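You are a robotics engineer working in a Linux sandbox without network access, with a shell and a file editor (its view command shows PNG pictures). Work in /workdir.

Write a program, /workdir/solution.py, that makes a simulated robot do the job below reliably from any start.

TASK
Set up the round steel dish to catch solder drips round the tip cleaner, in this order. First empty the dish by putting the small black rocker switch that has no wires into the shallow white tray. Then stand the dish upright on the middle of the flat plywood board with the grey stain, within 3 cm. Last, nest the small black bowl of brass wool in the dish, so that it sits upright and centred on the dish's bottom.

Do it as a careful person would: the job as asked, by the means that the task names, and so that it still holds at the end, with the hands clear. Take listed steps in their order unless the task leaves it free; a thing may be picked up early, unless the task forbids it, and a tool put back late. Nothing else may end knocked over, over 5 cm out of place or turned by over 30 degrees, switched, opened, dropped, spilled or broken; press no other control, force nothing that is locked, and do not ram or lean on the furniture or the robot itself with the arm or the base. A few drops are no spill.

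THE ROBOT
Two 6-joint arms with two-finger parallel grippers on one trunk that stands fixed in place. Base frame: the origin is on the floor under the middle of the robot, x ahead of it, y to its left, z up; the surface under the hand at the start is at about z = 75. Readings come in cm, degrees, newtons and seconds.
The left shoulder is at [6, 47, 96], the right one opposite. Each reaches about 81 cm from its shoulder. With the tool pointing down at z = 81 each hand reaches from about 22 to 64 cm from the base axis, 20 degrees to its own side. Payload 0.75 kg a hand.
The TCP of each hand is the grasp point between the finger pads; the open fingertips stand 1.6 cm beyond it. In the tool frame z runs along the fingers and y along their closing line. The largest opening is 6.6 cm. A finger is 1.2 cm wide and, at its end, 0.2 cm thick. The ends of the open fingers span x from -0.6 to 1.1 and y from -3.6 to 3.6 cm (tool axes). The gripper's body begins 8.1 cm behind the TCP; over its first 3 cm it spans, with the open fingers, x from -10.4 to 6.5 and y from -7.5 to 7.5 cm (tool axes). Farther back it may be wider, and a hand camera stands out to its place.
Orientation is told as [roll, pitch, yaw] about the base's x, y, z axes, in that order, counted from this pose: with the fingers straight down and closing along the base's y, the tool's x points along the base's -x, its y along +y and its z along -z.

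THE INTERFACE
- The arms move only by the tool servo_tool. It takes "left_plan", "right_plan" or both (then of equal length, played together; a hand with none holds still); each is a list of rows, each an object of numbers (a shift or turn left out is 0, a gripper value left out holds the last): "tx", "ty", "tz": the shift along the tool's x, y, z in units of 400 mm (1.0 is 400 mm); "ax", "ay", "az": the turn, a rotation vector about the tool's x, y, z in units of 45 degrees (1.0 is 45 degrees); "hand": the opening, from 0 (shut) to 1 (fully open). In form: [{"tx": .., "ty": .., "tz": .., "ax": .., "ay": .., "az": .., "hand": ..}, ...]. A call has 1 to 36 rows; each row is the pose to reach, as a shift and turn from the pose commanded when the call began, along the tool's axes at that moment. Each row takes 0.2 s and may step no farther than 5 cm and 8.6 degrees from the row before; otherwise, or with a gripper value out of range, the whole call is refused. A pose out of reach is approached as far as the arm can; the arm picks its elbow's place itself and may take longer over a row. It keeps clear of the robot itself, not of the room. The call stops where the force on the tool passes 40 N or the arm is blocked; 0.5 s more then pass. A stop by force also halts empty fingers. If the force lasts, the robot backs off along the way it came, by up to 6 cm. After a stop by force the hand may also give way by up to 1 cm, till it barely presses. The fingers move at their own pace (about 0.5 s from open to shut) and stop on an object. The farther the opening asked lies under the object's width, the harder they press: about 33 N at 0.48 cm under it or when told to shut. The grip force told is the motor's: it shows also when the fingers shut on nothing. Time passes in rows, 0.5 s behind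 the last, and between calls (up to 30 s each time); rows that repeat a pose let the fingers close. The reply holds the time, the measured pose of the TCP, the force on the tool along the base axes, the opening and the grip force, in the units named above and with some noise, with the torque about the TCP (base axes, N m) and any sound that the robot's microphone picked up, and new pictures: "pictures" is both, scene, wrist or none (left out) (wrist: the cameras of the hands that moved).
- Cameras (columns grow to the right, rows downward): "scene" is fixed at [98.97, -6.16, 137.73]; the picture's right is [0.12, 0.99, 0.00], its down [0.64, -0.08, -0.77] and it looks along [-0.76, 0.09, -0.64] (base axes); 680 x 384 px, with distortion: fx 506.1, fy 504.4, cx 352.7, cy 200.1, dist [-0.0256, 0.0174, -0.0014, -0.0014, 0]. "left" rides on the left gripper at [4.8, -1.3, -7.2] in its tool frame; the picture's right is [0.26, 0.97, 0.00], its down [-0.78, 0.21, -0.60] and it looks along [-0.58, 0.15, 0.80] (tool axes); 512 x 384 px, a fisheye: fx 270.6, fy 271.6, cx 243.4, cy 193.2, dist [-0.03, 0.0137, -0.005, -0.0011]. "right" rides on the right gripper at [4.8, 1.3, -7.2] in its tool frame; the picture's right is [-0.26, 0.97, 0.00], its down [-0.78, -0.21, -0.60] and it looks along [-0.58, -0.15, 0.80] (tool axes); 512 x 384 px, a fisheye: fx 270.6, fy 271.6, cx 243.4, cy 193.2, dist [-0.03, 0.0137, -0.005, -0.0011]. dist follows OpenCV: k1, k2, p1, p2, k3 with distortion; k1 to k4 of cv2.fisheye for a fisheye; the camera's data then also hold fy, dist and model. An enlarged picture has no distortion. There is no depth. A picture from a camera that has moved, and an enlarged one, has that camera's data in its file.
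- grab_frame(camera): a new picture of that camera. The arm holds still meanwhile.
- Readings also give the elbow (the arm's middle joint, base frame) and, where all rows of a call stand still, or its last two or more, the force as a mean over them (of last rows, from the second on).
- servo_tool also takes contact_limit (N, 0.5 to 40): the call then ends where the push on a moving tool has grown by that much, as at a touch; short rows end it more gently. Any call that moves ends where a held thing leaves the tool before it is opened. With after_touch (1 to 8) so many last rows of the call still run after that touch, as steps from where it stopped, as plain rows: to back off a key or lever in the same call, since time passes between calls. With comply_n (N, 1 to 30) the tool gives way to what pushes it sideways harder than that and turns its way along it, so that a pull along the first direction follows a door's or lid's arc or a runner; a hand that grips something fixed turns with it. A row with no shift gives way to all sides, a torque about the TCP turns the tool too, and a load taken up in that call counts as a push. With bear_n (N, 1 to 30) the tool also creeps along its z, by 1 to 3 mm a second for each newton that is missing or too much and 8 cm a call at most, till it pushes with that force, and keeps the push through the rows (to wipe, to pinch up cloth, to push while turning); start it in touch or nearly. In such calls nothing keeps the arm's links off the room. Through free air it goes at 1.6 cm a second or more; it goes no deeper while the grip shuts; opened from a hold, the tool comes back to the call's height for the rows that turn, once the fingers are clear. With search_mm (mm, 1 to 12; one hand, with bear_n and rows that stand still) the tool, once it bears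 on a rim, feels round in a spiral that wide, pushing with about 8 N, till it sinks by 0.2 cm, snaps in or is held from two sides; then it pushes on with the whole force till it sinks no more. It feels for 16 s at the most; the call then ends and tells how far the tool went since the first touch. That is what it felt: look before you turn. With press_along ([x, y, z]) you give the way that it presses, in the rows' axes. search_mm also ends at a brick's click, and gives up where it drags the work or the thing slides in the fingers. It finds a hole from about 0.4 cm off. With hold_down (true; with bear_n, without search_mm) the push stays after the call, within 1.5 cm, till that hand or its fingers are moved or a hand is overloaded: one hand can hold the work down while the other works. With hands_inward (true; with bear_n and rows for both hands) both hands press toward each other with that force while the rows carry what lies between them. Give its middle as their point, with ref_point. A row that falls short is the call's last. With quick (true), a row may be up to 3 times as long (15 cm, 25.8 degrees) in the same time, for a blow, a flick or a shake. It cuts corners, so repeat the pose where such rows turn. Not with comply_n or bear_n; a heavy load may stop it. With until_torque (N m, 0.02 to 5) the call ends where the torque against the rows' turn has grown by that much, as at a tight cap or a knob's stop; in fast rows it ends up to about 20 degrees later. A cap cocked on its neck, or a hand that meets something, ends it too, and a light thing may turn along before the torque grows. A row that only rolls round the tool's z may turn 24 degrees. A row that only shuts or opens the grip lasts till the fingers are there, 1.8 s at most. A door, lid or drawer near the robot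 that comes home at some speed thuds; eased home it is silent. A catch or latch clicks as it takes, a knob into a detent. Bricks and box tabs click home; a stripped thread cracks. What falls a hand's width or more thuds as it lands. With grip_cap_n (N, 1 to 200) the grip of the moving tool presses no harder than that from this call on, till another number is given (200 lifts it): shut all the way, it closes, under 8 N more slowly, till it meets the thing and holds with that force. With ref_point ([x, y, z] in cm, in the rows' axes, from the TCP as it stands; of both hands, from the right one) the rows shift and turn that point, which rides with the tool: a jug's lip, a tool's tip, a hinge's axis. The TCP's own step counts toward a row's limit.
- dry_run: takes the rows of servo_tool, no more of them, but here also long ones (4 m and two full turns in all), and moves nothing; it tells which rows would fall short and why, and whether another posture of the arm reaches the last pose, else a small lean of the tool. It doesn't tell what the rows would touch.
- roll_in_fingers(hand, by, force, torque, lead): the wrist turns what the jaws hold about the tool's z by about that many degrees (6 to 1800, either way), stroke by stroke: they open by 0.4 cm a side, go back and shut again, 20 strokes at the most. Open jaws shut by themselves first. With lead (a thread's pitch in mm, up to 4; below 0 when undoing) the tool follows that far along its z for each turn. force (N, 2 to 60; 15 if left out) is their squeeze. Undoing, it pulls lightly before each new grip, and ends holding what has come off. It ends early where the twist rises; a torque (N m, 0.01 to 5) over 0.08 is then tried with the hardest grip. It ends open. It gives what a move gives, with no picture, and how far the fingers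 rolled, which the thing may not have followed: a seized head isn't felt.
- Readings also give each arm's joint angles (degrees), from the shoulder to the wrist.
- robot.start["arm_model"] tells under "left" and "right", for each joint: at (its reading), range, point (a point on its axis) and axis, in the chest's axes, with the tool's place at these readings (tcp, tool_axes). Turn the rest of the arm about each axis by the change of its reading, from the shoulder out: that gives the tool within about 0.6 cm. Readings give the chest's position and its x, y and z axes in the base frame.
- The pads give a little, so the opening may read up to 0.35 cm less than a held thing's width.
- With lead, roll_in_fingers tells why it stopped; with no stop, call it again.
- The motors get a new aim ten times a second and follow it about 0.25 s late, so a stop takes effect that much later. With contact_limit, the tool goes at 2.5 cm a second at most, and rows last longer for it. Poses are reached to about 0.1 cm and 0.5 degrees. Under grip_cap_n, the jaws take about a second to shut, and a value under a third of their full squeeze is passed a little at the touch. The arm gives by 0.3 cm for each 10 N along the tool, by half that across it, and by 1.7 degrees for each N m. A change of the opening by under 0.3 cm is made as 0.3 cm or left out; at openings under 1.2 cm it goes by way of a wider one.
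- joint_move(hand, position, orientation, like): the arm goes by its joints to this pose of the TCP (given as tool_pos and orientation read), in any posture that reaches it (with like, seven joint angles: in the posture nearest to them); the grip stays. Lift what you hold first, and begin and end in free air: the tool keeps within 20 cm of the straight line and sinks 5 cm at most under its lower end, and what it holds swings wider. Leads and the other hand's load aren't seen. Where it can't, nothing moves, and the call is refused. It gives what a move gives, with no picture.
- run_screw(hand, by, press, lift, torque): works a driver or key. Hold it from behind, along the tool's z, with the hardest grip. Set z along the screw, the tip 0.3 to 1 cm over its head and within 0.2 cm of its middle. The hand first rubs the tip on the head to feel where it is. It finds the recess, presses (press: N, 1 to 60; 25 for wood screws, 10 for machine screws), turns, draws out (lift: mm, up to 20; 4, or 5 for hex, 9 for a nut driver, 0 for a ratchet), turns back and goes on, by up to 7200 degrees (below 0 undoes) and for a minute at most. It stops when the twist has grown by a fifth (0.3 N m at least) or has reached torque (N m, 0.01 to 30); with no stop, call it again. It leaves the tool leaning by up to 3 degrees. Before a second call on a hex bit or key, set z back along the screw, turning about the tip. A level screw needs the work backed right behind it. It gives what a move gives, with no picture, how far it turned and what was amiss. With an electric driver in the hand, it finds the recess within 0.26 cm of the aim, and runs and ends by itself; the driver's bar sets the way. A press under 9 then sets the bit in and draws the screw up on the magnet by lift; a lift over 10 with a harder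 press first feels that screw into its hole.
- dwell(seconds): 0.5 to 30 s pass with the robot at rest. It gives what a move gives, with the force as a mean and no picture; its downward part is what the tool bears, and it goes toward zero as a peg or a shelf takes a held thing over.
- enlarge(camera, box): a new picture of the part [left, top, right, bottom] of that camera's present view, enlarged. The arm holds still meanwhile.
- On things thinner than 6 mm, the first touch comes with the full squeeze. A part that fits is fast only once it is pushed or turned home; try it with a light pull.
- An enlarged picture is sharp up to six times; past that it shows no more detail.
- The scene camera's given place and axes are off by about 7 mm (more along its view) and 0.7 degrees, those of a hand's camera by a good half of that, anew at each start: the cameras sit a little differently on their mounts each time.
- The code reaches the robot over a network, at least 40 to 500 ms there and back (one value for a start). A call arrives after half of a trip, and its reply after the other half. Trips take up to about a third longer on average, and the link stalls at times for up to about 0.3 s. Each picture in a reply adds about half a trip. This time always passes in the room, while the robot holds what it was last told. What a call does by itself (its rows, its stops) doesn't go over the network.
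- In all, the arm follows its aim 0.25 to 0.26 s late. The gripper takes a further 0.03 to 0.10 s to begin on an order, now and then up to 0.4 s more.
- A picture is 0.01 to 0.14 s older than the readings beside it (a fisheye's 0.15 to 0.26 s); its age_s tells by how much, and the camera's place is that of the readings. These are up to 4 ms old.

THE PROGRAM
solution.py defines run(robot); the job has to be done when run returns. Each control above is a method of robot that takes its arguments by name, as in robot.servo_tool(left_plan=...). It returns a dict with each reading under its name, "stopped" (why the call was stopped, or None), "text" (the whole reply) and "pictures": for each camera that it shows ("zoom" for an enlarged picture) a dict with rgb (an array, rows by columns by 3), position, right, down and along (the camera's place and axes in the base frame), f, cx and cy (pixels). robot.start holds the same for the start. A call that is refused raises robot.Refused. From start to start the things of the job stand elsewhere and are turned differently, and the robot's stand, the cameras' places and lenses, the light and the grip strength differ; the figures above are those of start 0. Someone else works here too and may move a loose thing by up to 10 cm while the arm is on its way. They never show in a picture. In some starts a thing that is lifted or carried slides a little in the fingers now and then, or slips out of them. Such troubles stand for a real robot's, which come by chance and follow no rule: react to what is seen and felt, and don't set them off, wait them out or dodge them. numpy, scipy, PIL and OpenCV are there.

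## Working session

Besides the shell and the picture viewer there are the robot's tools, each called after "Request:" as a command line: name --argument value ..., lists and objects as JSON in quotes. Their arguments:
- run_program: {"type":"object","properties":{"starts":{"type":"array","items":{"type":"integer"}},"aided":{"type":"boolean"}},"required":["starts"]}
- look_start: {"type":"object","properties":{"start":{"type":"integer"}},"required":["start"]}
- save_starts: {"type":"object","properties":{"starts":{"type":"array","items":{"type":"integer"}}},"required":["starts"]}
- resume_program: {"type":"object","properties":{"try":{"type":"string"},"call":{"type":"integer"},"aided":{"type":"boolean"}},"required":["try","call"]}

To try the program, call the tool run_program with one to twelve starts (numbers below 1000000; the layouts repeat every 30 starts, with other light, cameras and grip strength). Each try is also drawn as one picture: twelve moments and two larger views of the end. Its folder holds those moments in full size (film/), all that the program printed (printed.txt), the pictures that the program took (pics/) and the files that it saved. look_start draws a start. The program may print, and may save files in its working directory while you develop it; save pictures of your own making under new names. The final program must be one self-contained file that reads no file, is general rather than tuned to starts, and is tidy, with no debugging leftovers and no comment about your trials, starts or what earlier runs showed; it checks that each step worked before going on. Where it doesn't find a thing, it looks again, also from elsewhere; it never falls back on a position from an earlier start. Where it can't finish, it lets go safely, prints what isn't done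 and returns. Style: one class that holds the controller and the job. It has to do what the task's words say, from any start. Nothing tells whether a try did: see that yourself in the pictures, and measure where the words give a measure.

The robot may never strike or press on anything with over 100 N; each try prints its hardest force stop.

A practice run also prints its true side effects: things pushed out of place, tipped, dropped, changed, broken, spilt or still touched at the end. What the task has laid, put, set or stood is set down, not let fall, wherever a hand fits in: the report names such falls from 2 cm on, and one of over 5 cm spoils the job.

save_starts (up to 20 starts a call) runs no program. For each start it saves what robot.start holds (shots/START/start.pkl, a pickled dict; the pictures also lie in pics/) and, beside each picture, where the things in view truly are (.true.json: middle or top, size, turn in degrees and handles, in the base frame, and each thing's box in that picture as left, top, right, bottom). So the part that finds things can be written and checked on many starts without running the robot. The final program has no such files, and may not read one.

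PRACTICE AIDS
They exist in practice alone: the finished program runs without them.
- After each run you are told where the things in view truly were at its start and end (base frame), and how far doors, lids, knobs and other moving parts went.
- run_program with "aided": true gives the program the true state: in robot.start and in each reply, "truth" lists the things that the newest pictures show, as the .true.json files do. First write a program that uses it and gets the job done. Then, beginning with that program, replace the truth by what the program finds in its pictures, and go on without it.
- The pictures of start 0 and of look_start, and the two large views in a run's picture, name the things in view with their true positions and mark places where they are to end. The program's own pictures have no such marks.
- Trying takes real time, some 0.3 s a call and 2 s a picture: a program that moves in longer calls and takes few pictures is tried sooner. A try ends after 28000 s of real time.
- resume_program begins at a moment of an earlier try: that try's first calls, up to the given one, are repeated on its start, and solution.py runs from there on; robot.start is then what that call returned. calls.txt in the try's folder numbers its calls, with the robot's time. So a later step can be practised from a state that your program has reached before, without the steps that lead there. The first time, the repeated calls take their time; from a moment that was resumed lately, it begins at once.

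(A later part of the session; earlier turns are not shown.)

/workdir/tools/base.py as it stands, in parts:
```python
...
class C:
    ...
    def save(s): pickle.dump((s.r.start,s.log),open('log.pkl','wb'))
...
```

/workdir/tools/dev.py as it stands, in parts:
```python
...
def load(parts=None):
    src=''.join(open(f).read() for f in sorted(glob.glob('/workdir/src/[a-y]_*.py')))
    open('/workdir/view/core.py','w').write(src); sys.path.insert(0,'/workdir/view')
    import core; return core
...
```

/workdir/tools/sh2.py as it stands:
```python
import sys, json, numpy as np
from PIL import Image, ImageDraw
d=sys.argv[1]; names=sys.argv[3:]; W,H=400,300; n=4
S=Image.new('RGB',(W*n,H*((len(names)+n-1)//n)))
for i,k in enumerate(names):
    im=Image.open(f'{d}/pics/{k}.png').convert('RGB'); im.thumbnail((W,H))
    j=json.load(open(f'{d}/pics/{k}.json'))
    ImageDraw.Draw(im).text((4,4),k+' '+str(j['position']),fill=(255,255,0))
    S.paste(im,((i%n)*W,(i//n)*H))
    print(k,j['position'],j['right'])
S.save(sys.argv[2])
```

View /workdir/view/a.png

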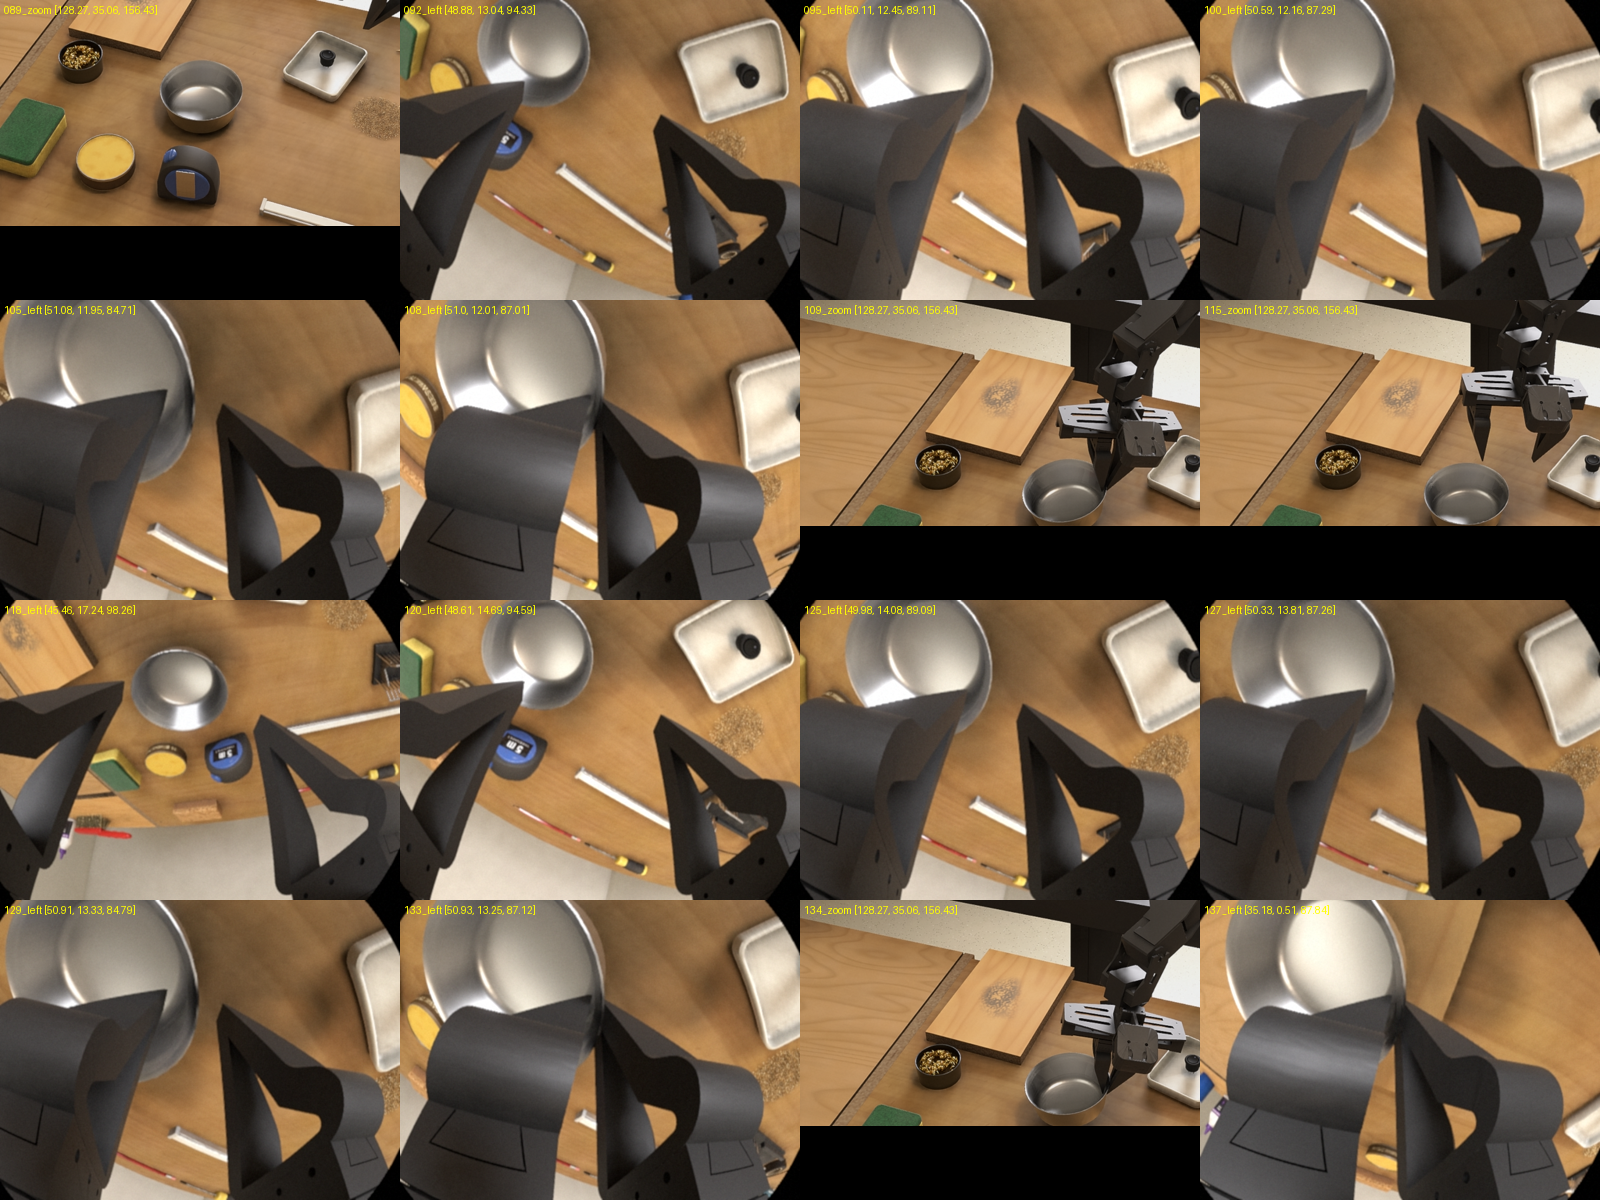

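View /workdir/view/b.png

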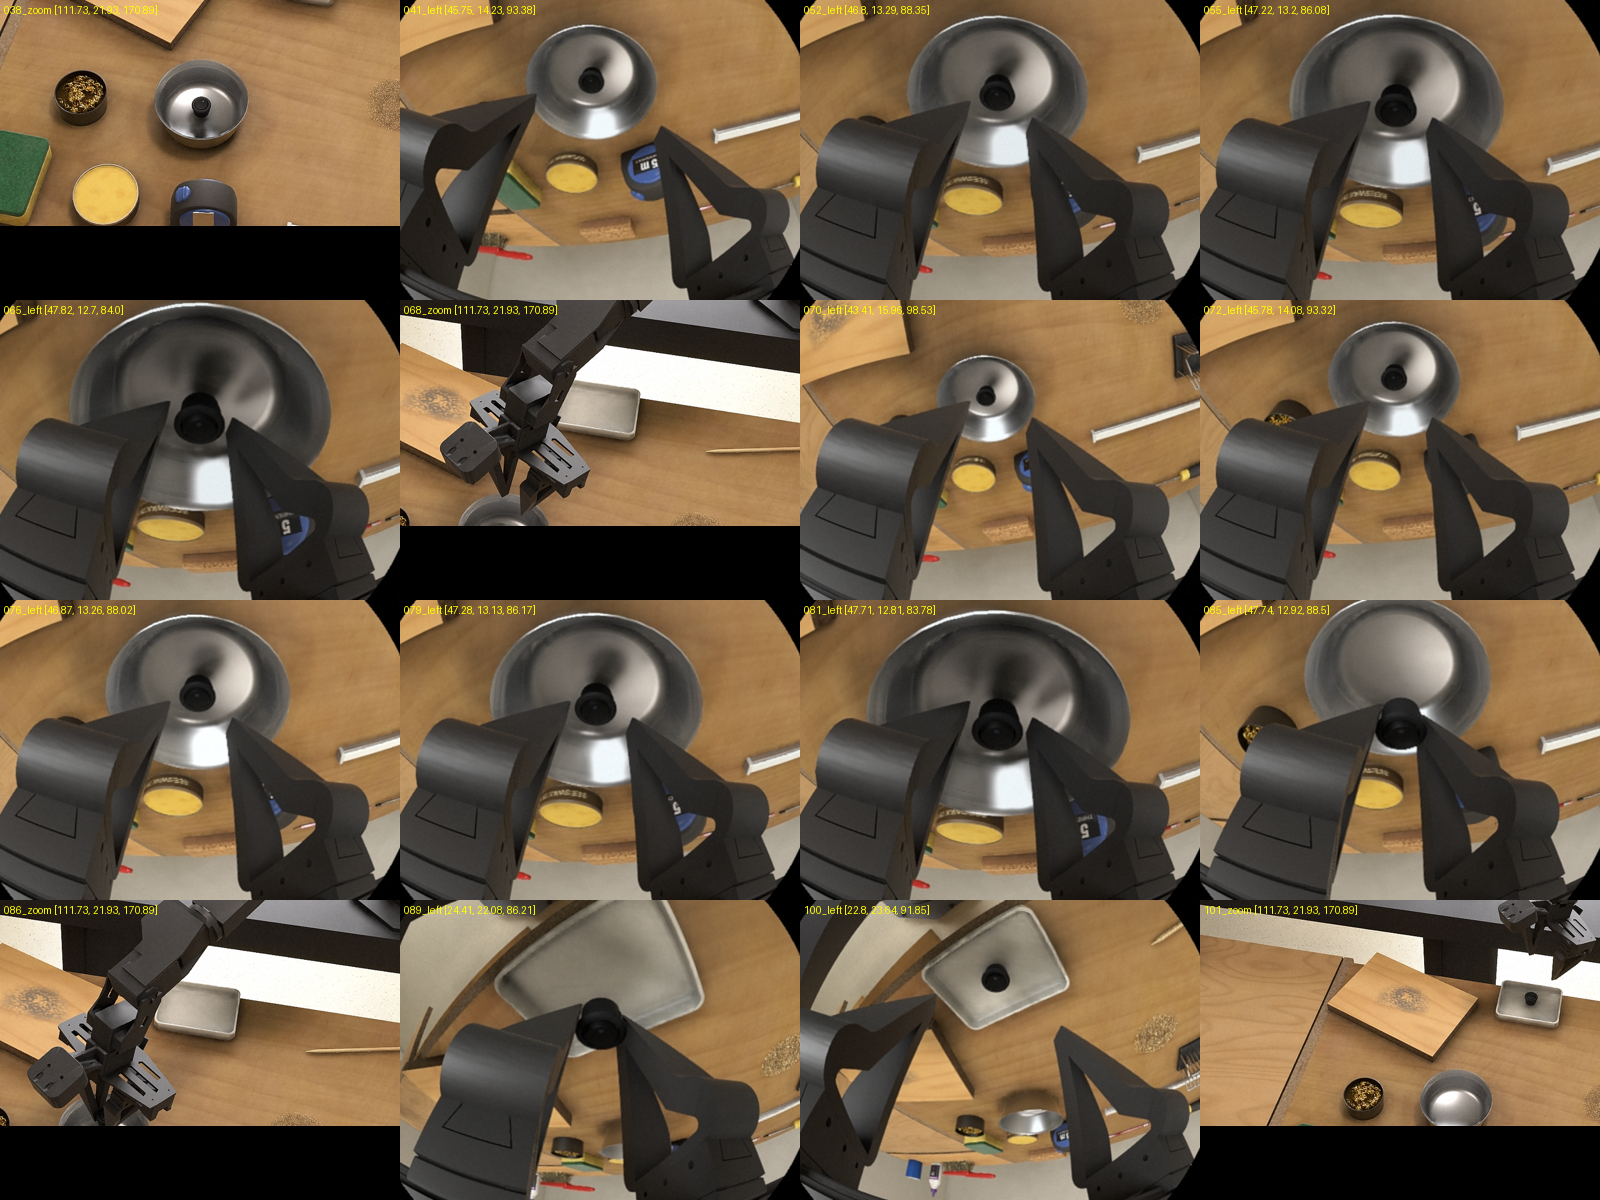

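```bash
cd /workdir && pick(){ ls $1/pics/*.png | xargs -n1 basename | sed 's/.png//' | tail -n +15 | sed -n "$2p"; }; d=runs/046_start327; python3 tools/sh2.py $d view/a.png $(pick $d 28,47) >/dev/null; python3 - <<'E'
from PIL import Image, ImageDraw
import glob,os,json
rows=[('044_start302',22),('044_start307',22),('045_start310',22),('045_start316',21)]
W,H=320,240
S=Image.new('RGB',(W*5,H*4))
for r,(d,k) in enumerate(rows):
    fs=sorted(glob.glob(f'/workdir/runs/{d}/pics/*.png'))[14:]
    for c,f in enumerate(fs[k-1:k+4]):
        im=Image.open(f).convert('RGB'); im.thumbnail((W,H))
        j=json.load(open(f[:-3]+'json'))
        ImageDraw.Draw(im).text((4,4),d[-3:]+' '+os.path.basename(f)[:-4]+' '+str(j['position']),fill=(255,255,0))
        S.paste(im,(c*W,r*H))
S.save('/workdir/view/b.png')
E
```

```text
(no output)
```

View /workdir/view/a.png

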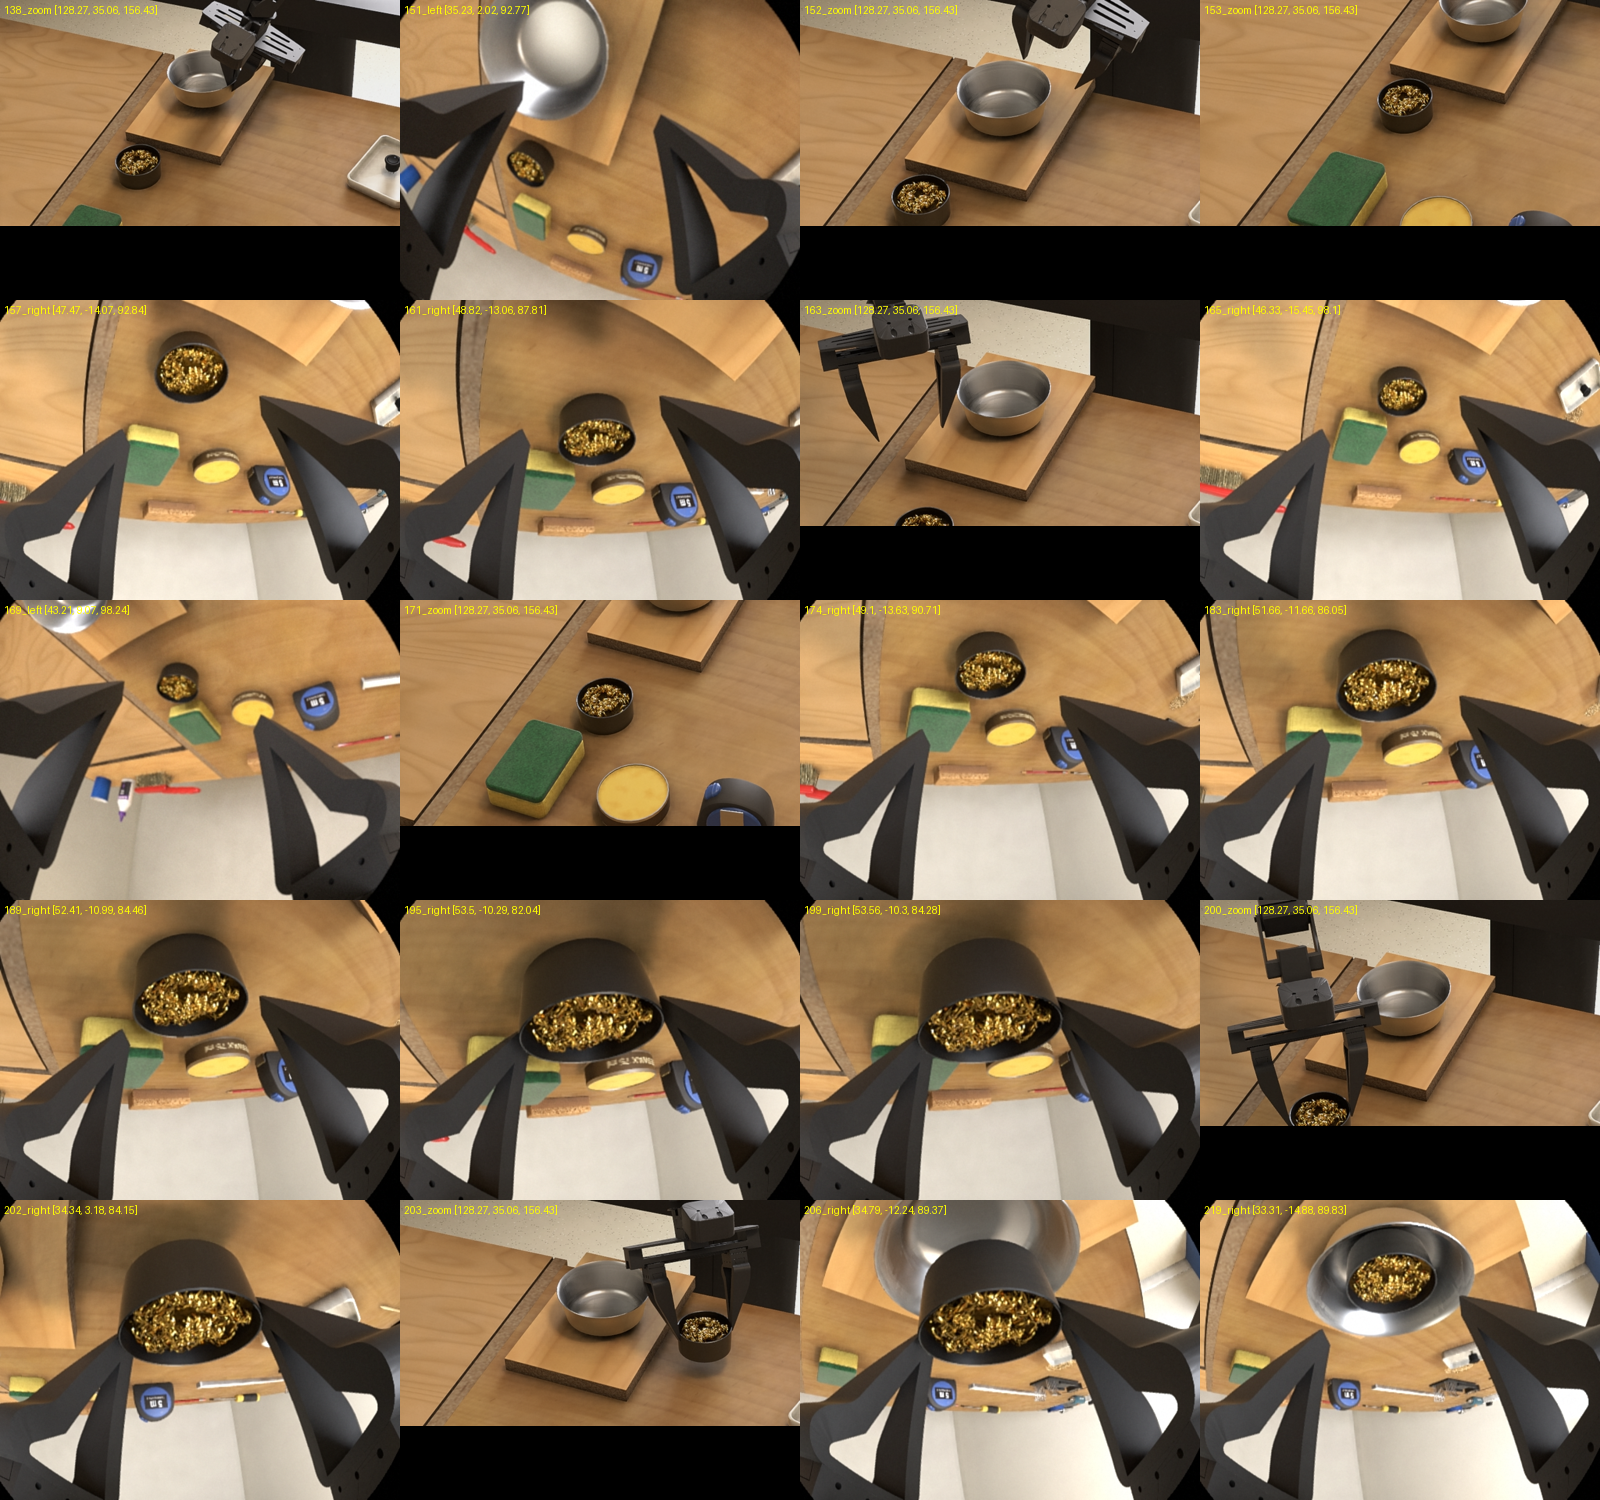

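View /workdir/view/b.png

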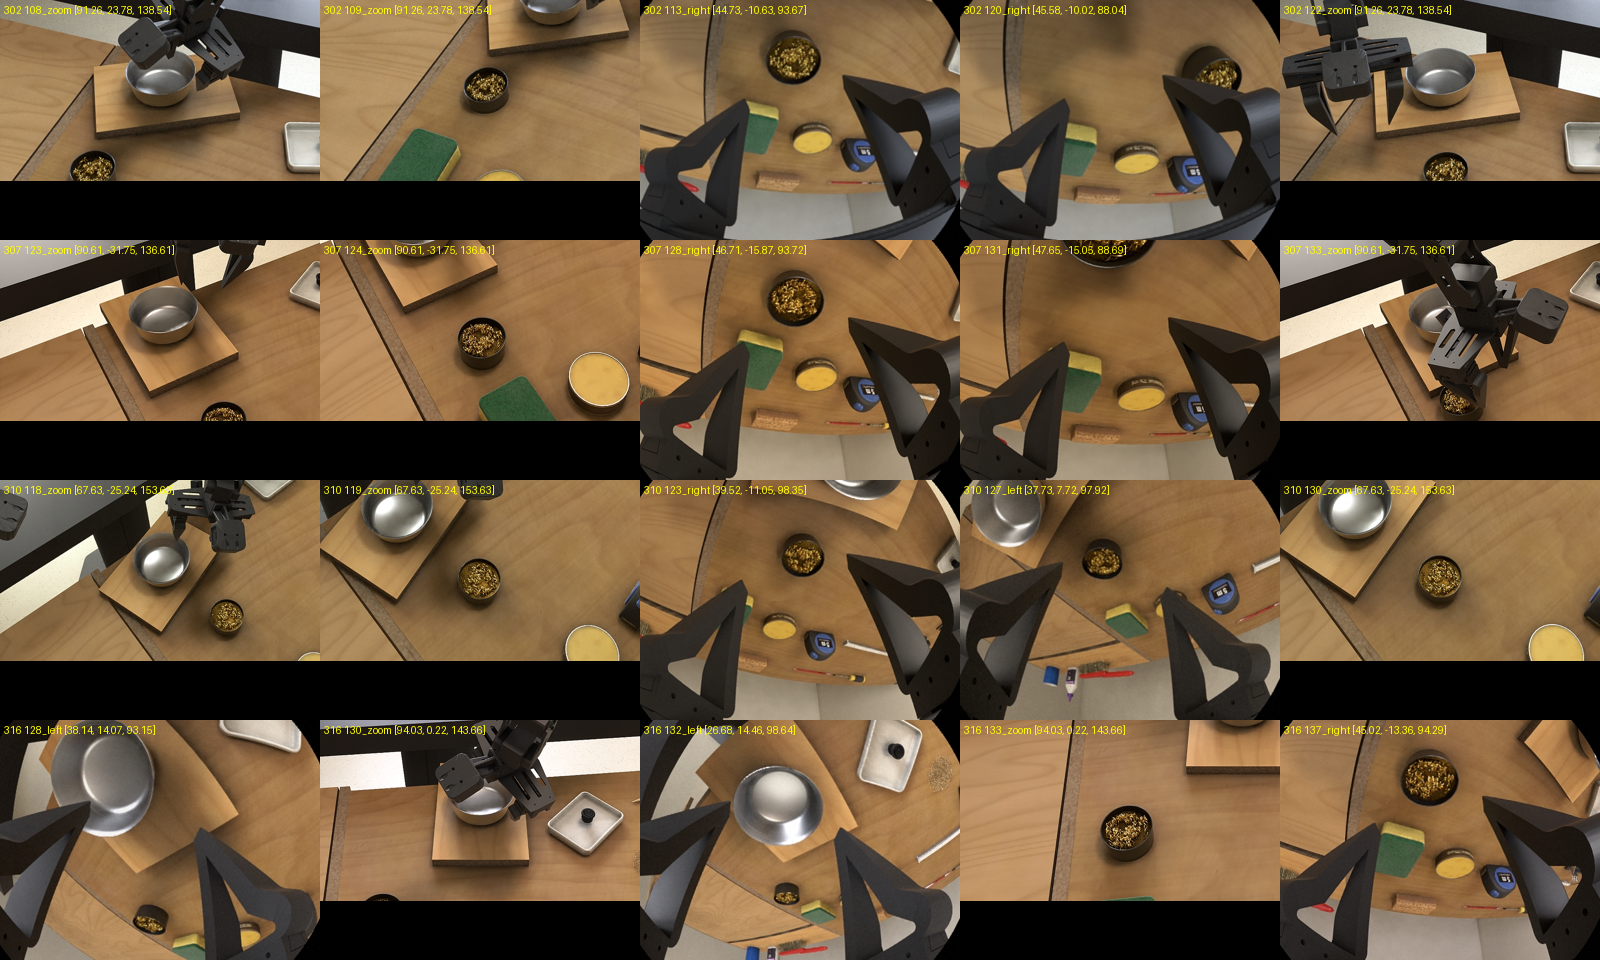

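```bash
cd /workdir && for d in runs/044_start300 runs/045_start319 runs/046_start329; do cmp solution.py $d/solution.py && echo same; done; grep -nE "truth|open\(|pickle|json|imwrite|imread|print\(|TODO|debug|sleep" solution.py; grep -c "^class " solution.py; awk '{ if (length>m) m=length } END {print m}' solution.py; python3 -m pyflakes solution.py 2>&1 | head; cat runs/04[456]_start*/printed.txt | sort | uniq -c; cp solution.py keep/solution_run046.py
```

```text
same
same
same
508:    def footprint(thing):
521:        thing, (points, outward) = THINGS[name], self.footprint(THINGS[name])
540:        points, outward = self.footprint(thing)
576:        points, outward = self.footprint(thing)
594:        thing, (ring, outward) = THINGS["bowl"], self.footprint(THINGS["bowl"])
635:        points = filled(0.6 * self.footprint(MOUTH)[0][::9]) + (eye[2] > 0) * (MOUTH.top - 0.3) * UP
649:            pixels = self.project(view, apply(pose, share * self.footprint(thing)[0] + thing.top * UP))
1208:            print("Stopped:", trouble)
1214:            print(f"{name} to {target}:", "done" if name in self.done else "NOT done")
1
108
python3.13: No module named pyflakes
     30 bowl to dish: done
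     30 dish to board: done
     30 switch to tray: done
```

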